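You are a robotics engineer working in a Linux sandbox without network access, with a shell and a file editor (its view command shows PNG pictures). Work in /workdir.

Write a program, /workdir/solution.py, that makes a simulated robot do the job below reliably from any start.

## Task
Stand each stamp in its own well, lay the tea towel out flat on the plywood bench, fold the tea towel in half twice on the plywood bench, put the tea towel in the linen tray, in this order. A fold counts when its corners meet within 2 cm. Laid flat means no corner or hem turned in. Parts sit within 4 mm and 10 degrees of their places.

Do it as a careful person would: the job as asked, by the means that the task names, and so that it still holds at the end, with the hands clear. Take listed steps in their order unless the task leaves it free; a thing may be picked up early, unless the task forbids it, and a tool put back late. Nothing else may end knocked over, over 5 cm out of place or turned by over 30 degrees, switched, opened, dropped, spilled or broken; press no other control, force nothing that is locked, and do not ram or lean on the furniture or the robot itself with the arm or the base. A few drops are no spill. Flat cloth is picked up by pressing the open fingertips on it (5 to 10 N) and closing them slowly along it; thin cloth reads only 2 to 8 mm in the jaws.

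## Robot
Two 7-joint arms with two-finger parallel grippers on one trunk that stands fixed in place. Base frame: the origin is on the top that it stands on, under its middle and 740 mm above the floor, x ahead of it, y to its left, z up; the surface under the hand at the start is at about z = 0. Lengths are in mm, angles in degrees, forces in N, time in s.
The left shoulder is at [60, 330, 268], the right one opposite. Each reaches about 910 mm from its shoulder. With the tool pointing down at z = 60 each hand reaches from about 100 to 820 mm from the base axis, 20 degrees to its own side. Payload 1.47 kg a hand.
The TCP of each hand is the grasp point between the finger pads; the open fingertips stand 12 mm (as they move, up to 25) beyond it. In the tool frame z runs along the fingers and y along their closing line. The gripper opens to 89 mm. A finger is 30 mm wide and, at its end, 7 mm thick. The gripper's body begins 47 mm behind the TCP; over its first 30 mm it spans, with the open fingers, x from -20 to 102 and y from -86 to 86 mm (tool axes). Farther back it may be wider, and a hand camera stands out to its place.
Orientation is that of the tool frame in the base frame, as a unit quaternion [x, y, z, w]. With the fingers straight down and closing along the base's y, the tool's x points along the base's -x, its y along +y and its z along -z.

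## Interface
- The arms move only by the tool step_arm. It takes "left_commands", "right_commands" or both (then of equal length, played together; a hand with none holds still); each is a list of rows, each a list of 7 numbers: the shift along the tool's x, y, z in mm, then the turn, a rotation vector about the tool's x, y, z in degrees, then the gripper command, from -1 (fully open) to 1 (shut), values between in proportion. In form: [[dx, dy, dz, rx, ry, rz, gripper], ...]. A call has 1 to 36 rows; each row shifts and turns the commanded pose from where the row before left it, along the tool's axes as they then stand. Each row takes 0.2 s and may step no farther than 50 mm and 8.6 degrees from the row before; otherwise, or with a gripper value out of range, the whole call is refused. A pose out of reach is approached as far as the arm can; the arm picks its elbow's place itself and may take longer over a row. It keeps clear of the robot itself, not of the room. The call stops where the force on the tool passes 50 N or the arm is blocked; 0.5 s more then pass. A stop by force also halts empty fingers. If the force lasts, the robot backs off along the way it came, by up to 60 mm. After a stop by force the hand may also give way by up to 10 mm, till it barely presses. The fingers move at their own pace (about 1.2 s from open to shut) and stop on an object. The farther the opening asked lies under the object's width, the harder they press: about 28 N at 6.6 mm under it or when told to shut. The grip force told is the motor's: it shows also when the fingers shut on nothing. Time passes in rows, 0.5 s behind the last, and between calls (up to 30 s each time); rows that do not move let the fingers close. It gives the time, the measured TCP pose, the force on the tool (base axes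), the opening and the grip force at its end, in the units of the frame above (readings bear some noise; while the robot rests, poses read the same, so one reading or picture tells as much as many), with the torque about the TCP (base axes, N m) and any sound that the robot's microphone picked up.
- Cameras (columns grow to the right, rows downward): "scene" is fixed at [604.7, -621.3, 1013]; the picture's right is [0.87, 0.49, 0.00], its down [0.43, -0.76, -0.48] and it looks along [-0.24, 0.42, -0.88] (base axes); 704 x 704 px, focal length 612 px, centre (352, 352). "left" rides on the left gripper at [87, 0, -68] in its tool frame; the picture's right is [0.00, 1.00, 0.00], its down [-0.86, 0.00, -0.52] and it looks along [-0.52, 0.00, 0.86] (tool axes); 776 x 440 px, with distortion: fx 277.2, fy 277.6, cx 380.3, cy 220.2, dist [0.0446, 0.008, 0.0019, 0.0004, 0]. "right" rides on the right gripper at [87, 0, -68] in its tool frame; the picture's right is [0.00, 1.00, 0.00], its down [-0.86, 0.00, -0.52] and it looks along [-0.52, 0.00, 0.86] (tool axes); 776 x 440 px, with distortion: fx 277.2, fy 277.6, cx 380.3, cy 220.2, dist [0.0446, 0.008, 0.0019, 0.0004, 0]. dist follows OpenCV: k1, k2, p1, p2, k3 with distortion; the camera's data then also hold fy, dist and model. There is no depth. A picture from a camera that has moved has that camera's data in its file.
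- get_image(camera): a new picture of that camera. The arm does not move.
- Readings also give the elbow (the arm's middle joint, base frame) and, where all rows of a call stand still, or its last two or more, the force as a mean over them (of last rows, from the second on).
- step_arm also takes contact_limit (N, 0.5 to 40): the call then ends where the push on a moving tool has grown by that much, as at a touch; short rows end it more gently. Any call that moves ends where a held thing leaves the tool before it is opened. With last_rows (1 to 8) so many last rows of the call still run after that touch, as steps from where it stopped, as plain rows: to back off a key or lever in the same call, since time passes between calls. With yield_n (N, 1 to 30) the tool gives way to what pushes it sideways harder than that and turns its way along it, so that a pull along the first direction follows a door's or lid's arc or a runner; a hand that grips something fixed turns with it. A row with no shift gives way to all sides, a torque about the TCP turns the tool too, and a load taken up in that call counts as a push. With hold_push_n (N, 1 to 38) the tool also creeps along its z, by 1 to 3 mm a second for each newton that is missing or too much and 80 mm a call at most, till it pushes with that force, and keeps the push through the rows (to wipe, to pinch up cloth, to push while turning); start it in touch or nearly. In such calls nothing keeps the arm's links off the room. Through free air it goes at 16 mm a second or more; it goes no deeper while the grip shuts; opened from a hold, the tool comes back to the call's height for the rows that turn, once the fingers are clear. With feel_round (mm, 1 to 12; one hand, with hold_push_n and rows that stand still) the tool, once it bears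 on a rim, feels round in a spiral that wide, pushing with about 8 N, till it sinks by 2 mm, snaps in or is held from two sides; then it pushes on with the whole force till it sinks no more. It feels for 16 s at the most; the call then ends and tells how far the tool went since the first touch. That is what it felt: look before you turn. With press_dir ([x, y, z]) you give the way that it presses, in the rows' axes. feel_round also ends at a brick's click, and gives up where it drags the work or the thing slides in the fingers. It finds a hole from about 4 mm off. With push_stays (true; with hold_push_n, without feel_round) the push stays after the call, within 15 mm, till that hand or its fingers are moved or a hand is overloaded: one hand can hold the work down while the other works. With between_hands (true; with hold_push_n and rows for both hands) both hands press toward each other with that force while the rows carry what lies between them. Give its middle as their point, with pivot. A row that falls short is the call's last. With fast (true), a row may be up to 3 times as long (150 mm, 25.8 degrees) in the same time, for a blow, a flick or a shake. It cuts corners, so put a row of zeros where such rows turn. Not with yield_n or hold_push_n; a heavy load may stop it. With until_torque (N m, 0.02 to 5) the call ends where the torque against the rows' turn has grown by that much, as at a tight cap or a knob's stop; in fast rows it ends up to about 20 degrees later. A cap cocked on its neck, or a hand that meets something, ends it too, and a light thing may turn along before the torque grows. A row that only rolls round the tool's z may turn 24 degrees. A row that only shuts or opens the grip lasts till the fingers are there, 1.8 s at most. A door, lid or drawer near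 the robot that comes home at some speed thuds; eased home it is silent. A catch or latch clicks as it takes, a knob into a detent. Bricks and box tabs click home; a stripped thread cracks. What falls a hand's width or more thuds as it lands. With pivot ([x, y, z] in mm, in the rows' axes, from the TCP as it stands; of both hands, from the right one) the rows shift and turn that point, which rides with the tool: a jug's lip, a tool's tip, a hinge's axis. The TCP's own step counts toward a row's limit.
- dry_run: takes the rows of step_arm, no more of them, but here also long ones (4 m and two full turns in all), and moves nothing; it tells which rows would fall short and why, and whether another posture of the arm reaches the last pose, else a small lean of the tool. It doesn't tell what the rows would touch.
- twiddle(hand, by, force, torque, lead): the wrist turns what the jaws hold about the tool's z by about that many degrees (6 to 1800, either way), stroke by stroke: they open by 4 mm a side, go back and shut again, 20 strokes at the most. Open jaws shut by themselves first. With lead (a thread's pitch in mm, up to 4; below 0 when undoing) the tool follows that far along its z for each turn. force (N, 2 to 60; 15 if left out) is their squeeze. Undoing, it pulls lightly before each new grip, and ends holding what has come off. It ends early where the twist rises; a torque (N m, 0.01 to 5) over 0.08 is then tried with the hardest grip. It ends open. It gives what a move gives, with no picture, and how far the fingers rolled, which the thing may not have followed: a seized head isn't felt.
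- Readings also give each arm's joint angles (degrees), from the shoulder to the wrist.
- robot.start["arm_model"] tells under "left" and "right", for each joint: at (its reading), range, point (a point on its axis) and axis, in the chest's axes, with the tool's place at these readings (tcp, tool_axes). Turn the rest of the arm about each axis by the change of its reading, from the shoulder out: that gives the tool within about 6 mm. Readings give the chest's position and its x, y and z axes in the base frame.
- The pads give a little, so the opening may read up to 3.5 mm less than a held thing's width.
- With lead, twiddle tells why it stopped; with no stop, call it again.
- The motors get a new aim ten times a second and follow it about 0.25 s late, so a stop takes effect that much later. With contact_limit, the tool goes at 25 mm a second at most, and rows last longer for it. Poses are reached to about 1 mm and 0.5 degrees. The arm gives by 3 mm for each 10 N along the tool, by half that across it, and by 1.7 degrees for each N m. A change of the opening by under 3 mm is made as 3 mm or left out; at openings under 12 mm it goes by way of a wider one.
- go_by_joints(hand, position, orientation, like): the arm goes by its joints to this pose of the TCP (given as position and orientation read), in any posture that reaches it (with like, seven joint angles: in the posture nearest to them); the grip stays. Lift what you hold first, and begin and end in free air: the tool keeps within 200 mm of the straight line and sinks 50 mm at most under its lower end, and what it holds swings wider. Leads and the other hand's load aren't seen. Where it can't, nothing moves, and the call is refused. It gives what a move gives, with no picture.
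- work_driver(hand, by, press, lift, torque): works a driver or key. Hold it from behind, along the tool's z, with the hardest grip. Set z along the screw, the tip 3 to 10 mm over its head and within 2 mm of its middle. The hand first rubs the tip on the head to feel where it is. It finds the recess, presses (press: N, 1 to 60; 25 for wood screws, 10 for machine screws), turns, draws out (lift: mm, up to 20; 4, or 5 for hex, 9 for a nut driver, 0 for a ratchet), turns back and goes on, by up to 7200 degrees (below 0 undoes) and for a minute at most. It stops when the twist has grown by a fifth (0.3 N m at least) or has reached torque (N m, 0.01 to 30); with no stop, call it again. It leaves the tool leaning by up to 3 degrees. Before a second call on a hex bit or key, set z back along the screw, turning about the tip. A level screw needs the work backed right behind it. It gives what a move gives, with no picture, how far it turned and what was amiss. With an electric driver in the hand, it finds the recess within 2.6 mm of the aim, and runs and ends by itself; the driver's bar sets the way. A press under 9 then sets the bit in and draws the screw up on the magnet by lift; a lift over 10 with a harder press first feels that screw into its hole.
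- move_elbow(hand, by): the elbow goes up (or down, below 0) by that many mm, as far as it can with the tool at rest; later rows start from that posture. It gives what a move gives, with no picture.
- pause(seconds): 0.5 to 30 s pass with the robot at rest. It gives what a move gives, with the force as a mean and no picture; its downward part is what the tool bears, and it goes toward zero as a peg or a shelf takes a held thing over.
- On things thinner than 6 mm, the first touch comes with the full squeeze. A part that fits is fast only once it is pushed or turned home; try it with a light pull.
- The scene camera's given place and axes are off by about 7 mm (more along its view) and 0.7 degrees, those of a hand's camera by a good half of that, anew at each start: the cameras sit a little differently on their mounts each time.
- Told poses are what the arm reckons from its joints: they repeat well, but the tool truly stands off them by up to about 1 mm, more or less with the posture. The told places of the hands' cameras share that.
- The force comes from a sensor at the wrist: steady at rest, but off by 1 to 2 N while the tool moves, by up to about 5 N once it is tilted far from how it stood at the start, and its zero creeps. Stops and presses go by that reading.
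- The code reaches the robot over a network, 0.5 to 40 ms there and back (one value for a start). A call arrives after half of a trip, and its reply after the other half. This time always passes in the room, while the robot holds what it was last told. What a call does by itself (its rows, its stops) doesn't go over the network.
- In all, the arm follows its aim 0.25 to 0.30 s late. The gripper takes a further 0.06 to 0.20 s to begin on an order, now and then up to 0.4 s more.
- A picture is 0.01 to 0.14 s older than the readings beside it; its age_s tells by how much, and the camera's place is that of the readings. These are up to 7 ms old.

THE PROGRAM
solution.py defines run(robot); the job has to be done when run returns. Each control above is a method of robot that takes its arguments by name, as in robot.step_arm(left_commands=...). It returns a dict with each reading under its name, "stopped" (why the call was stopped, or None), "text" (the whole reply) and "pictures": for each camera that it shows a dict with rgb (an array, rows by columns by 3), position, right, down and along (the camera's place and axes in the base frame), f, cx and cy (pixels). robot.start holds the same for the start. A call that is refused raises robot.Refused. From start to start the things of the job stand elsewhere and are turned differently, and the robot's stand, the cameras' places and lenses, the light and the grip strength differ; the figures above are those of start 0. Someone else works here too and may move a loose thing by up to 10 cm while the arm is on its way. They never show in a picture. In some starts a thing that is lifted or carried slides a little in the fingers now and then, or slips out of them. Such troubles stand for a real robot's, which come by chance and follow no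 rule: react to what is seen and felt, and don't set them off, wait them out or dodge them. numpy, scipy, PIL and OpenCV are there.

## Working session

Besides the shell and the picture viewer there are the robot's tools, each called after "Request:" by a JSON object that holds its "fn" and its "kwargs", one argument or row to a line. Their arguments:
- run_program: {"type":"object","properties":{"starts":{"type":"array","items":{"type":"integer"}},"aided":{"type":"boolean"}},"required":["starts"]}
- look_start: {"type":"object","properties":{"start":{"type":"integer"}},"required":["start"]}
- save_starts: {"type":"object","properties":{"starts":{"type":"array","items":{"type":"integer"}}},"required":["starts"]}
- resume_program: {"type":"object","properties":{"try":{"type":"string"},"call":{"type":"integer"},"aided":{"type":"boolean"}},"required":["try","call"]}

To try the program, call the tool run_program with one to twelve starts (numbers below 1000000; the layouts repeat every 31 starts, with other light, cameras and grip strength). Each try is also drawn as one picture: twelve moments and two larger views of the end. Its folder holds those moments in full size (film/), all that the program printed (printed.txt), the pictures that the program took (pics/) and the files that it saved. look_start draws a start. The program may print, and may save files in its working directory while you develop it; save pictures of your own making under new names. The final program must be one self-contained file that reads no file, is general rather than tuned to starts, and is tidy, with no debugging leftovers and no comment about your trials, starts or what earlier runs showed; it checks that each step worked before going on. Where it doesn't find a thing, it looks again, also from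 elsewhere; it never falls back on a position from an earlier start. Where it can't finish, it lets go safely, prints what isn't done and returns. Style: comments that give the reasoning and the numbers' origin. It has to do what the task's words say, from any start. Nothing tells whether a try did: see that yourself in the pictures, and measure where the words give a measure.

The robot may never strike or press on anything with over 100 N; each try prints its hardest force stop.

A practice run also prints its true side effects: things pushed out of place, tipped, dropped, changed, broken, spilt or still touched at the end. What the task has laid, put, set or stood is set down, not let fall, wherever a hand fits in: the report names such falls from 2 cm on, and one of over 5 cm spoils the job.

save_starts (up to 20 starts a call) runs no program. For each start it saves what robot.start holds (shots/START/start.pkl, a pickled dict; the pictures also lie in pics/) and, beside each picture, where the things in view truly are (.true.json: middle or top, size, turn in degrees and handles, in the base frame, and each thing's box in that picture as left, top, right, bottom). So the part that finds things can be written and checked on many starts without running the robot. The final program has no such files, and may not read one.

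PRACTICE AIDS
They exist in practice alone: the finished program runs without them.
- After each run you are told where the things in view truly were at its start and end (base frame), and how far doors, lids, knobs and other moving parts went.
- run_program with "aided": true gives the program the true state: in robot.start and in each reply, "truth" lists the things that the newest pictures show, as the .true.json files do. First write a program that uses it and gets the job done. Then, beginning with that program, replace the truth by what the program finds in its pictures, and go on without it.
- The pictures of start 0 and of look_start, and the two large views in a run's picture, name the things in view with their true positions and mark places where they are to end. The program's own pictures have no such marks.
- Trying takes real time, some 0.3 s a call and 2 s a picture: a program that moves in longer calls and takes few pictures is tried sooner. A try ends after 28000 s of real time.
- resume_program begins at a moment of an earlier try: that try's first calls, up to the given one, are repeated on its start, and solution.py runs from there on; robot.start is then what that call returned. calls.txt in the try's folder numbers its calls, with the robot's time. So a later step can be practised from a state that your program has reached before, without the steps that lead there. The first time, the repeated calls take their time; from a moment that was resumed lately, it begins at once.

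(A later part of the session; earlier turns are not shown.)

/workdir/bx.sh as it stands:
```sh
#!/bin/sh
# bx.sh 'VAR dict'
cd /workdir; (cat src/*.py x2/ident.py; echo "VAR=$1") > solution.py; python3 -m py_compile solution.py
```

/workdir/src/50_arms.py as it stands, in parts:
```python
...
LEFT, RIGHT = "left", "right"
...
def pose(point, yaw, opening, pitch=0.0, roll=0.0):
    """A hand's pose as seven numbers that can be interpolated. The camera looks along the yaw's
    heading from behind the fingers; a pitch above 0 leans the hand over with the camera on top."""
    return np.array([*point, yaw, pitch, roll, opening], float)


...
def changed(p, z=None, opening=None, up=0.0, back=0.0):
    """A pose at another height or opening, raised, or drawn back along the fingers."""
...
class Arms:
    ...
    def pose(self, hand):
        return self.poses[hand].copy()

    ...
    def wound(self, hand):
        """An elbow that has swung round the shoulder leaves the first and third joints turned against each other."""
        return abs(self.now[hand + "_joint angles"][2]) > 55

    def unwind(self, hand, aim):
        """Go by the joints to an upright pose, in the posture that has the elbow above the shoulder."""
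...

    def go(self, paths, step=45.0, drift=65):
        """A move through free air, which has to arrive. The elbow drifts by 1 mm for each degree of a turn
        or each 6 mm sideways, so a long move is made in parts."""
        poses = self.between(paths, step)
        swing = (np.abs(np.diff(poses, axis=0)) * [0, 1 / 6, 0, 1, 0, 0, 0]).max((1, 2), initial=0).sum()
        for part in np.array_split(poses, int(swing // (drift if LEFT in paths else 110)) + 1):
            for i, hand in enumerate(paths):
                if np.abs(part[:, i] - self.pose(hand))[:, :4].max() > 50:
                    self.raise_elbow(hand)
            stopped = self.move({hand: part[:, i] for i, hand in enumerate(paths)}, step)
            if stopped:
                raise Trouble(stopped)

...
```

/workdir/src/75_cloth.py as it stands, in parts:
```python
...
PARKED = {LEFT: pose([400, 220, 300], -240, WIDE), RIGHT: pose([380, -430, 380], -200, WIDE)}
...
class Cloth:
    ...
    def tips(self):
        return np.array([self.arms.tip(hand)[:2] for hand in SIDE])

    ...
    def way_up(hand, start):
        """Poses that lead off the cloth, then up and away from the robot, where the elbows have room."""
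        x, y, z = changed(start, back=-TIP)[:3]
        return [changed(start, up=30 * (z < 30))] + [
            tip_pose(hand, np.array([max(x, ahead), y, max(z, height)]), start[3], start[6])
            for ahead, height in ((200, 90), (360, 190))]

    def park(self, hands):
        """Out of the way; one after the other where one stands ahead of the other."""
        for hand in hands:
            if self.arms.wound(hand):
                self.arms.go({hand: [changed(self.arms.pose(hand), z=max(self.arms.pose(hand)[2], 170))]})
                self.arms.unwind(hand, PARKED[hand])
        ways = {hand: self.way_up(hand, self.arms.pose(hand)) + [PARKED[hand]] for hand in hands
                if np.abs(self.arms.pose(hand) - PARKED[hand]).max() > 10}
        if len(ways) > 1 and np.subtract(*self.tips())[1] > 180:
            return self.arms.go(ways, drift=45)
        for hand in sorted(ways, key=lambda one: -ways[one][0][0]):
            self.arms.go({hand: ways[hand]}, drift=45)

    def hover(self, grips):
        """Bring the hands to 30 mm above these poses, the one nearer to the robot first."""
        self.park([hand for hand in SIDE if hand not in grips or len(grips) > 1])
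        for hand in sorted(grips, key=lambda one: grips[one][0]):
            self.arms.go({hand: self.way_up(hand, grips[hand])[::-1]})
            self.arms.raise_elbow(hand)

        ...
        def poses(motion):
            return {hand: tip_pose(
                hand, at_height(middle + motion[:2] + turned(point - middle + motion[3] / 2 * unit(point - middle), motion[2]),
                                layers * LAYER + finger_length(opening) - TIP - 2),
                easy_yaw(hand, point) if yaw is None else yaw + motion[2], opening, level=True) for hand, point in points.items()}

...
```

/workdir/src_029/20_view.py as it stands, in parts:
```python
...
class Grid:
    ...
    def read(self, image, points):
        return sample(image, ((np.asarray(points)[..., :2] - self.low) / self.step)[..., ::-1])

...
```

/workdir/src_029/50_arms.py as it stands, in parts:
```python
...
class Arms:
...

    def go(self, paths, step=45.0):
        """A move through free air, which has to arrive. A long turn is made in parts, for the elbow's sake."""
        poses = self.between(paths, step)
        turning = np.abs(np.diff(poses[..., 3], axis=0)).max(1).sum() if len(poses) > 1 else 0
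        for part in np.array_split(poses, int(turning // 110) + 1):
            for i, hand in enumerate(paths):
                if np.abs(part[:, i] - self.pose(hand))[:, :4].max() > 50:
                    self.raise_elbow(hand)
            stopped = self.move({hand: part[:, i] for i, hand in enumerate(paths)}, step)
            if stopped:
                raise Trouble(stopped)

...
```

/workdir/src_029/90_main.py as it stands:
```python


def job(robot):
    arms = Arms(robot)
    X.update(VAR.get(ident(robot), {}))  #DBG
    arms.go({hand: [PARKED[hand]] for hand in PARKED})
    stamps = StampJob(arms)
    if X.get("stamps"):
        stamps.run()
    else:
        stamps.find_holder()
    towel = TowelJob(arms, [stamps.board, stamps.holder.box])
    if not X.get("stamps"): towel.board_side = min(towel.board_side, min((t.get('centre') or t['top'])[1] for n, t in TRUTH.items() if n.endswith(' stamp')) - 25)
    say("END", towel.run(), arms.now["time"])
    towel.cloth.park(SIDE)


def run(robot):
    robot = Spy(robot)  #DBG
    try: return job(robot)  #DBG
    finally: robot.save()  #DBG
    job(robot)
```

```bash
cd /workdir; python3 f5.py 25 -v 2>&1 | grep -E "^tray" | tail -9 | cut -c1-250;  python3 f5.py 6,25 -v 2>&1 | grep -E "^slide1" | grep -E ", 30\]" | grep -E "\], \[[^]]*\], \[[^]]*\]\) \('r" | cut -c1-250 | head -30
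```

```text
tray ('l', [496, -335, 21], [-189, 9, 39, 26], [48, 60, 7, 69, 46, 23, 0], [238, 114, 369]) ('r', [485, -408, 21], [-189, 9, -39, 26], [-33, 19, 4, 130, 53, 51, -66], [186, -407, 526])
tray ('l', [495, -306, 55], [-189, 9, 39, 26], [46, 51, 8, 79, 47, 23, -3], [235, 135, 410]) ('r', [475, -435, 55], [-189, 9, -39, 26], [-35, 15, 1, 129, 48, 57, -63], [166, -403, 536])
tray ('l', [495, -306, 125], [-189, 9, 39, 26], [47, 44, 4, 79, 44, 29, 3], [218, 147, 441]) ('r', [475, -435, 125], [-189, 9, -39, 26], [-35, 6, 0, 128, 44, 64, -56], [130, -379, 553])
tray ('l', [470, -175, 213], [-200, 9, 9, 41], [66, 26, -21, 86, 16, 57, 18], [146, 179, 509])
tray ('l', [400, 220, 275], [-240, 0, 0, 89], [55, -28, -30, 127, -14, 77, -28], [26, 427, 547])
tray ('r', [380, -430, 355], [-200, 0, 0, 89], [-27, -26, 7, 117, 3, 89, 0], [-13, -284, 552])
tray ('r', [397, -403, 286], [-90, 16, 0, 89], [-1, -22, -18, 125, 8, 81, -109], [-8, -344, 557])
tray ('r', [390, -412, 311], [-129, 0, 0, 89], [-9, -26, -3, 124, -1, 82, -63], [-24, -318, 553])
tray ('r', [380, -430, 355], [-200, 0, 0, 89], [-24, -26, 5, 117, 2, 89, 0], [-15, -290, 553])
slide1 ('l', [536, 44, 0], [-179, 0, 0, 50], [23, 32, 7, 107, -6, 39, 35], [242, 241, 486]) ('r', [536, -174, 0], [-179, 0, 0, 50], [-5, 26, 23, 121, -18, 35, 30], [236, -324, 507])
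slide1 ('l', [165, 21, 1], [-251, 0, 0, 30], [27, 0, 44, 158, 1, 21, 0], [73, 281, 561]) ('r', [491, -175, 1], [-160, 0, 0, 30], [17, 18, 2, 131, -1, 30, 1], [195, -285, 529])
slide1 ('l', [165, 21, 1], [-251, 0, 0, 30], [27, 0, 44, 158, 1, 21, 0], [73, 281, 561]) ('r', [491, -175, 1], [-160, 0, 0, 30], [17, 18, 2, 131, -1, 30, 1], [195, -285, 529])
slide1 ('l', [155, 27, 1], [-251, 0, 0, 30], [28, -2, 44, 160, 4, 21, -2], [63, 285, 562]) ('r', [500, -180, 1], [-160, 0, 0, 30], [16, 19, 2, 129, -1, 30, 0], [200, -286, 526])
slide1 ('l', [155, 27, 33], [-251, 0, 0, 30], [32, -11, 42, 159, 15, 30, -10], [22, 311, 562]) ('r', [500, -180, 33], [-160, 0, 0, 30], [16, 15, 2, 129, -1, 35, 0], [180, -292, 537])
slide1 ('l', [483, 57, 1], [-212, 0, 0, 30], [15, 25, 16, 120, -12, 35, 8], [222, 267, 509]) ('r', [165, -166, 4], [-122, -10, 0, 30], [40, -19, 21, 173, 12, 36, -8], [8, -349, 560])
slide1 ('l', [483, 57, 1], [-212, 0, 0, 30], [15, 25, 16, 120, -12, 35, 8], [222, 267, 509]) ('r', [165, -166, 4], [-122, -10, 0, 30], [40, -19, 21, 173, 12, 36, -8], [8, -349, 560])
slide1 ('l', [491, 63, 1], [-212, 0, 0, 30], [15, 26, 16, 119, -12, 35, 7], [225, 269, 508]) ('r', [156, -172, 4], [-122, -12, 0, 30], [40, -19, 21, 173, 12, 39, -7], [6, -350, 560])
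slide1 ('l', [491, 63, 33], [-212, 0, 0, 30], [14, 22, 18, 119, -10, 39, 6], [208, 275, 520]) ('r', [156, -172, 36], [-122, -12, 0, 30], [41, -29, 19, 172, 12, 49, -8], [-26, -383, 547])
slide1 ('l', [175, -4, 1], [-250, 0, 0, 30], [40, 4, 29, 152, -5, 23, 3], [94, 266, 556]) ('r', [541, -225, 1], [-167, 0, 0, 30], [5, 23, 6, 123, -4, 33, 3], [223, -308, 516])
slide1 ('l', [175, -4, 1], [-250, 0, 0, 30], [40, 4, 29, 152, -5, 23, 3], [94, 266, 556]) ('r', [541, -225, 1], [-167, 0, 0, 30], [5, 23, 6, 123, -4, 33, 3], [223, -308, 516])
slide1 ('l', [166, 0, 1], [-250, 0, 0, 30], [40, 3, 30, 154, -3, 22, 3], [88, 270, 558]) ('r', [550, -230, 1], [-167, 0, 0, 30], [4, 24, 6, 121, -4, 34, 2], [228, -309, 512])
slide1 ('l', [166, 0, 33], [-250, 0, 0, 30], [41, -4, 31, 154, 4, 29, -2], [58, 294, 563]) ('r', [550, -230, 33], [-167, 0, 0, 30], [4, 20, 7, 121, -3, 38, 1], [210, -311, 524])
slide1 ('l', [533, 7, 1], [-214, 0, 0, 30], [27, 35, 7, 103, -6, 41, 4], [244, 225, 477]) ('r', [184, -237, 6], [-143, -19, 0, 30], [19, -19, 19, 172, 9, 46, -6], [7, -329, 561])
slide1 ('l', [533, 7, 1], [-214, 0, 0, 30], [27, 35, 7, 103, -6, 41, 4], [244, 225, 477]) ('r', [184, -237, 6], [-143, -19, 0, 30], [19, -19, 19, 172, 9, 46, -6], [7, -329, 561])
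slide1 ('l', [541, 13, 1], [-214, 0, 0, 30], [26, 35, 7, 102, -6, 42, 3], [247, 227, 474]) ('r', [175, -243, 7], [-143, -21, 0, 30], [19, -19, 19, 172, 9, 48, -6], [7, -329, 560])
slide1 ('l', [541, 13, 33], [-214, 0, 0, 30], [26, 32, 7, 101, -5, 45, 2], [236, 233, 487]) ('r', [175, -243, 39], [-143, -21, 0, 30], [20, -28, 18, 171, 9, 58, -7], [-34, -347, 549])
```

```bash
cd /workdir; python3 - <<'E'
p='src/50_arms.py';s=open(p).read()
a=s.index('        swing = (np.abs(np.diff(poses');b=s.index('            for i, hand in enumerate(paths):\n                if np.abs(part')
s=s[:a]+'''        swing = np.cumsum((np.abs(np.diff(poses, axis=0, prepend=poses[:1])) * [0, 1 / 6, 0, 1, 0, 0, 0]).max((1, 2)))
        parts = int(swing[-1] // (drift if LEFT in paths else 110)) + 1
        for part in np.split(poses, np.searchsorted(swing, swing[-1] * np.arange(1, parts) / parts)):
'''+s[b:]
open(p,'w').write(s)
E
./bx.sh '{}'; python3 f5.py 3,25,20 -w 2>&1 | cut -c1-200 | awk '{k=$1 $2} k!=p{print} {p=k; last=$0}'; ls f[0-9].py
```

```text
start 3
   WALL tray [407, 134, 287, -232, 2, 3] [62, 395, 558]
    None lane -155 shift 14 rows 2252.0 elbow x min -58 y max 474 wall 560.0
start 25
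   WALL tray [407, 176, 293, -235, 1, 1] [44, 404, 555]
    None lane -155 shift 0 rows 2354.0 elbow x min -58 y max 474 wall 560.0
start 20
   WALL lay2 [404, 0, 37, -319, 32, -32] [262, 389, 477]
   WALL tray [409, 179, 293, -236, 1, 0] [34, 387, 559]
    None lane -105 shift 0 rows 2346.5 elbow x min -62 y max 451 wall 610.0
f1.py
f2.py
f3.py
f4.py
f5.py
```

```bash
cd /workdir; for s in 1 2 7 20 27; do echo "== $s"; awk '/TRUTH overtray/{f=1} f' runs/029_start$s/notes.txt | grep -E "^ +t .* l\[|elbow left" | tail -3 | sed -E 's/ w[0-9.]+ F\[[^]]*\]//g' | cut -c1-100; done
```

```text
== 1
     t 602.0 #278 l[505.5, -245.1, 73.6, -156.2, 4.5, 39.8] E[208, 138, 439] r[570.9, -392.0, 74.9, 
     t 603.6 #279 l[505.3, -244.7, 143.0, -156.3, 4.4, 39.6] E[176, 148, 471] r[571.1, -392.7, 145.2
     t 612.3 #281 l[399.4, 219.9, 300.1, -240.0, -0.1, -0.1] E[24, 424, 548] 
== 2
     t 562.5 #252 l[519.2, -250.7, 72.9, -189.0, 5.6, 39.8] E[251, 157, 417] r[493.7, -413.2, 74.3, 
     t 564.1 #253 l[519.6, -250.2, 142.4, -188.9, 5.6, 39.6] E[235, 169, 447] r[493.5, -413.7, 144.5
     t 569.0 #254 l[400.4, 220.3, 300.2, -240.0, -0.1, -0.0] E[19, 409, 552] 
== 7
     t 553.4 #251 l[556.3, -298.8, 71.2, -177.2, 19.5, 39.8] E[228, 109, 378] r[565.6, -471.6, 73.2,
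     t 554.9 #252 l[556.4, -298.8, 141.2, -177.2, 19.5, 39.8] E[211, 119, 412] r[565.4, -471.5, 143.
     t 563.8 #254 l[399.6, 219.9, 300.3, -240.0, 0.0, 0.0] E[23, 425, 548] 
== 20
     t 583.0 #259 l[532.1, -260.8, 73.3, -195.1, 8.6, 40.0] E[259, 152, 398] r[488.9, -422.6, 73.9, 
     t 584.6 #260 l[532.2, -260.2, 142.9, -195.1, 8.6, 40.0] E[243, 160, 429] r[488.8, -422.9, 144.0
     t 589.4 #261 l[399.6, 220.1, 300.1, -240.0, -0.0, 0.0] E[18, 414, 549] 
== 27
     t 682.9 #312 l[570.8, -295.5, 73.5, -205.0, 19.4, 40.3] E[277, 139, 336] r[503.6, -438.8, 74.9,
     t 684.5 #313 l[570.9, -295.5, 143.5, -205.0, 19.4, 40.2] E[271, 145, 367] r[503.6, -438.8, 144.
     t 689.5 #314 l[399.8, 220.0, 300.3, -240.0, 0.0, 0.0] E[15, 405, 551] 
```

```bash
cd /workdir; python3 - <<'E'
p='src/50_arms.py';s=open(p).read()
s=s.replace("def go(self, paths, step=45.0, drift=65):","def go(self, paths, step=45.0):").replace("(drift if LEFT in paths else 110)","(65 if LEFT in paths else 110)")
open(p,'w').write(s)
p='src/75_cloth.py';s=open(p).read()
a=s.index('    def park(self');b=s.index('    def hover(self')
s=s[:a]+'''    def park(self, hands):
        """Out of the way; one after the other where one stands ahead of the other. A long way to the left would
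        take the elbow to the wall, so that is gone by the joints."""
        hands = [hand for hand in hands if np.abs(self.arms.pose(hand) - PARKED[hand])[:6].max() > 10]
        ways = {hand: self.way_up(hand, self.arms.pose(hand)) + [PARKED[hand]] for hand in hands}
        long = [hand for hand in hands if self.arms.wound(hand)
                or hand == LEFT and ((PARKED[hand] - ways[hand][0])[[1, 3]] * [1 / 6, -1]).max() > 65]
        if len(hands) > 1 and not long and np.subtract(*self.tips())[1] > 180:
            return self.arms.go(ways)
        for hand in sorted(hands, key=lambda one: -ways[one][0][0] - 60 * (one in long)):
            if hand in long:
                self.arms.go({hand: [changed(ways[hand][0], z=max(ways[hand][0][2], 180))] if self.arms.wound(hand)
                             else ways[hand][:-1]})
                self.arms.unwind(hand, PARKED[hand])
                ways[hand] = [PARKED[hand]]
            self.arms.go({hand: ways[hand]})

'''+s[b:]
open(p,'w').write(s)
E
./bx.sh '{}'; python3 f5.py 3,25,20,6 -w 2>&1 | cut -c1-200 | awk '{k=$1 $2} k!=p{print} {p=k; last=$0}'; cat f4.py | head -30
```

```text
start 3
    None lane -155 shift 14 rows 2190.5 elbow x min -50 y max 474 wall 560.0
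start 25
    None lane -155 shift 0 rows 2298.0 elbow x min -50 y max 474 wall 560.0
start 20
   WALL lay2 [404, 0, 37, -319, 32, -32] [262, 389, 477]
    None lane -105 shift 0 rows 2322.0 elbow x min -62 y max 451 wall 610.0
start 6
    None lane -105 shift 0 rows 2315.5 elbow x min -99 y max 483 wall 610.0
from fake import *
G['say']=lambda *a:None
for s in map(int,sys.argv[1].split(',')):
  for turn in (90,-90):
    print('start',s,turn);t=truth(s);b=np.array(t['stamp board']['centre'][:2]);a=A();tr=t['linen tray']
    T=TowelJob(a,[(b,0.0,BOARD_SIZE),(b-[70,0],0.0,HOLDER_SIZE)]);T.tray=(np.array((tr.get('top') or tr['centre'])[:2]),nearest(tr['yaw']+90,0,180),TRAY_SIZE);F=T.front=b[0]+199
    A.force=lambda s,h:np.array([0,0,7.]);a.now.update(left_torque=[0,0,0],right_torque=[0,0,0]);X.update(VAR[0],turn=turn);X.pop('order',0);LOG.append({});y=T.lane()[1];T.look=lambda *a:T.cloth.park(list(SIDE));e=107*np.sign(turn)
    def put(c): TRUTH['tea towel']=dict(own_corners=c,lies_open=1,top_z=1)
    flat=lambda o:put([[F+o,y+151,1],[F+o-440,y+151,1],[F+o-440,y-151,1],[F+o,y-151,1]])
    flat(-25)
    def tw_(tag,**k):
        if tag=='out' and X['name'] in('F1','clean'): flat(28)
        if tag=='over': flat(20)
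        if tag=='back': put([[F-5,y+151,1],[F-5,y+151,1],[F-5,y-151,1],[F-5,y-151,1]])
        if tag=='out' and X['name']=='F2': put([[F+30,y+e,1],[F+30,y+e,1],[F-280,y+e,1],[F-280,y+e,1]])
        if tag=='apex' and X['name']=='F2': put([[F-200,y+e,1]]*4)
    G['tw']=tw_;G['setup']('clean');G['take_corners'](T,G['slide_out'](T,np.array([[F-25,y+151],[F-30,y-151]])));G['face_over'](T,80,130,20);T.cloth.park(list(SIDE));flat(-18)
    G['setup']('F1');G['f1'](T,*X['f1'])
    G['corners4']=lambda s:(np.array([[F-50,y+107],[F-50,y-107]]),np.array([[F-360,y+107],[F-360,y-107]]))
    G['setup']('F2');p=G['f2'](T,*X['f2']);put([[F+30,y+151,1]]*4);G['corners4']=lambda s:(np.array([[F-42,y+80],[F-42,y-80]]),np.array([[F-257,y+80],[F-257,y-80]]))
    G['setup']('T');G['t7'](T,p,*X['t']);G['setup']('park');T.cloth.park(list(SIDE))
```

```bash
cd /workdir && ls && wc -l src/*.py && cat bx.sh build.sh && cat src/05_debug.py src/90_main.py
```

```text
__pycache__
an10.py
an11.py
an12.py
an13.py
an14.py
an15.py
an16.py
an17.py
an3.py
an5.py
an6.py
an7.py
an8.py
an9.py
br.sh
build.sh
bx.sh
cam.py
ctx.py
dev.py
e1.py
e2.py
e3.py
e4.py
e5.py
f1.py
f2.py
f3.py
f4.py
f5.py
fake.py
fit.py
fits.pkl
g1.py
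g2.py
g3.py
g4.py
g5.py
ik.py
k1.py
k2.py
k3.py
k4.py
k5.py
m10.py
m11.py
m12.py
m13.py
m6.py
m7.py
m8.py
m9.py
mk.py
mkr.py
mont.py
mounts.pkl
pics
ref.npy
rel.py
runs
sh1.py
shots
show.py
solution.py
src
src_029
src_old
start0
t1.py
t10.py
t2.py
t3.py
t4.py
t5.py
t6.py
t7.py
t8.py
t9.py
tab.py
v
v2.py
vf.py
vs.py
vt.py
vw.py
vw2.py
vy.py
vz.py
x
x2
     3 src/00_head.py
    50 src/05_debug.py
   101 src/10_geom.py
   166 src/20_view.py
   140 src/30_holder.py
   240 src/40_stamp.py
   213 src/50_arms.py
   389 src/60_stamps.py
   328 src/70_towel.py
   249 src/75_cloth.py
   437 src/80_job.py
    31 src/90_main.py
  2347 total
#!/bin/sh
# bx.sh 'VAR dict'
cd /workdir; (cat src/*.py x2/ident.py; echo "VAR=$1") > solution.py; python3 -m py_compile solution.py
#!/bin/sh
# build.sh [final]
cd /workdir
if [ "$1" = final ]; then cat src/*.py | python3 -c "
import sys
out=[];dedent=None
for l in sys.stdin.read().split('\n'):
    if l.endswith('#DBG'): continue
    out.append(l)
print('\n'.join(out).rstrip())" > solution.py
else cat src/*.py > solution.py; fi
python3 -m py_compile solution.py && wc -l solution.py
import pickle, time  #DBG
np.set_printoptions(precision=1, suppress=True, linewidth=200)  #DBG
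LOG, NOTES, TRUTH = [], [], {}  #DBG
def note(*a): NOTES.append(" ".join(map(str, a)))  #DBG
def say(*a): note(*a); print(*a)  #DBG
def remember(**k): LOG[-1].update(k)  #DBG
def picture(arms, c): arms.robot.get_image(camera=c)  #DBG
def trace(arms, hands): note("     t", arms.now["time"], "#%d" % arms.robot.calls, *["%s%s w%s F%s E%s" % (h[0], np.round(arms.pose(h)[:6], 1).tolist(), arms.width(h), arms.force(h).tolist(), np.int32(arms.now[h + "_elbow"]).tolist()) for h in hands], arms.now["stopped"] or "")  #DBG
def compare(s):  #DBG
    t = TRUTH.get(NAMES[s.k] + " stamp")  #DBG
    if t: note("  truth", NAMES[s.k], s.point([-5.25 * (s.k == 2), 0, 26]) - t["centre"], t["tilt"], round(s.tilt), round(nearest(bearing(s.axes[:, 0]) - t["yaw"] - [0, 0, 30, 30, 90, 90, 90, -18][s.k], 0, SYMMETRY[s.k]), 1))  #DBG
class Spy:  #DBG
    def __init__(self, r): self.r, self.start, self.Refused, self.calls, self.last = r, r.start, r.Refused, 0, r.start  #DBG
    def __getattr__(self, name):  #DBG
        def call(**k):  #DBG
            self.calls += 1  #DBG
            if self.last["time"] > X["until"]: raise TimeoutError  #DBG
            out = getattr(self.r, name)(**k)  #DBG
            if name == "get_image":  #DBG
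                T = {t["name"]: t for t in out.get("truth") or []}  #DBG
                TRUTH.update(T)  #DBG
                pic = dict(out["pictures"][k["camera"]])  #DBG
                pic["rgb"] = cv2.imencode(".png", np.ascontiguousarray(pic["rgb"]), [cv2.IMWRITE_PNG_COMPRESSION, 1])[1]  #DBG
                LOG.append(dict(cam=k["camera"], pic=pic, truth=T, call=self.calls, now={a: b for a, b in self.last.items() if a not in ("pictures", "truth", "arm_model")}))  #DBG
                note("     pic", len(LOG) - 1, k["camera"])  #DBG
            elif name != "dry_run": self.last = out  #DBG
            return out  #DBG
        return call  #DBG
    def save(self):  #DBG
        pickle.dump(LOG, open("log.pkl", "wb")); open("notes.txt", "w").write("\n".join(NOTES) + "\n")  #DBG
X = dict(over=372, F1=(13, -12, 0, 6), F2=(34, 2, 1, 10), until=1250)  #DBG
def tw(tag, **k):  #DBG
    t = TRUTH.get("tea towel"); remember(tag=tag, **k); note("  TRUTH", tag, t and (t["lies_open"], t["top_z"], np.int32(t["own_corners"]).tolist()))  #DBG
def snap(arms, tag, cam): picture(arms, cam); tw(tag)  #DBG
def gaps():  #DBG
    t = TRUTH.get("tea towel")  #DBG
    if t: c = np.array(t["own_corners"]); return [int(np.linalg.norm(c[i] - c[j])) for i, j in ((0, 1), (2, 3), (0, 3), (1, 2), (0, 2), (1, 3))]  #DBG
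def I(a): return str(np.int32(np.round(a)).tolist()).replace(" ", "")  #DBG
def own4(): return np.array(TRUTH["tea towel"]["own_corners"] if "tea towel" in TRUTH else np.zeros((4, 3)), float)  #DBG
def arcs(job):  #DBG
    c = own4(); d = c[:, 0] - job.front; c[:, 0] = np.where((d > -3) & (c[:, 2] < 0), np.hypot(d, c[:, 2] - 1), d); return c  #DBG
def near_true(job, points, low=0):  #DBG
    c = arcs(job) + [job.front, 0, 0]; c[:, 0] += 999 * low * (c[:, 2] > 40); return np.array([c[np.linalg.norm(c[:, :2] - p, axis=1).argmin(), :2] for p in points])  #DBG
def order(job, far, near): c = own4(); X["order"] = [np.linalg.norm(c[:, :2] - p, axis=1).argmin() for p in (near[0], far[0], far[1], near[1])]  #DBG
def jaws(arms):  #DBG
    for h in (LEFT, RIGHT): j = (own4() - arms.tip(h)) @ tool_axes(arms.pose(h)); note("EXP jaws", h[0], arms.width(h), I(j[np.linalg.norm(j, axis=1) < 70]))  #DBG
def report(job, tag, u, v):  #DBG
    c = (arcs(job) if tag == "F1" else own4())[X["order"]]; c = np.column_stack([c[:, :2] @ np.array([u, v]).T, c[:, 2]])  #DBG
    if tag == "F1": say("EXP F1 left", I(c[1] - c[0]), "right", I(c[2] - c[3]))  #DBG
    else: say("EXP", tag, "D", I(c[0] - c[1]), "A", I(c[2] - c[1]), "B", I(c[3] - c[1]), "MAX", gaps() and max(gaps()))  #DBG


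# ---------------------------------------------------------------- the whole job

def job(robot):
    arms, left_over = Arms(robot), []
    X.update(VAR.get(ident(robot), {}))  #DBG
    cloth, stamps = Cloth(arms), StampJob(arms)
    try:
        arms.go({hand: [PARKED[hand]] for hand in PARKED})
        if X.get("nostamps"): stamps.find_holder(); stamps.run = list  #DBG
        left_over += ["the %s stamp isn't in its well" % name for name in stamps.run()]
        fault = TowelJob(cloth, [stamps.board, stamps.holder.box]).run()
        left_over += [fault] if fault else []
    except Trouble as trouble:
        left_over.append("%s, and the steps after that" % trouble)
        cloth.give_up_hold(None)
    try:
        cloth.park(SIDE)
    except Trouble as trouble:
        left_over.append("the hands aren't parked: %s" % trouble)
    print("Not done: " + "; ".join(left_over) if left_over else "Done.")
    note("END", left_over, arms.now["time"])  #DBG


def run(robot):
    robot = Spy(robot)  #DBG
    try: return job(robot)  #DBG
    except TimeoutError: return say("TIMEOUT")  #DBG
    finally: robot.save()  #DBG
    job(robot)
```

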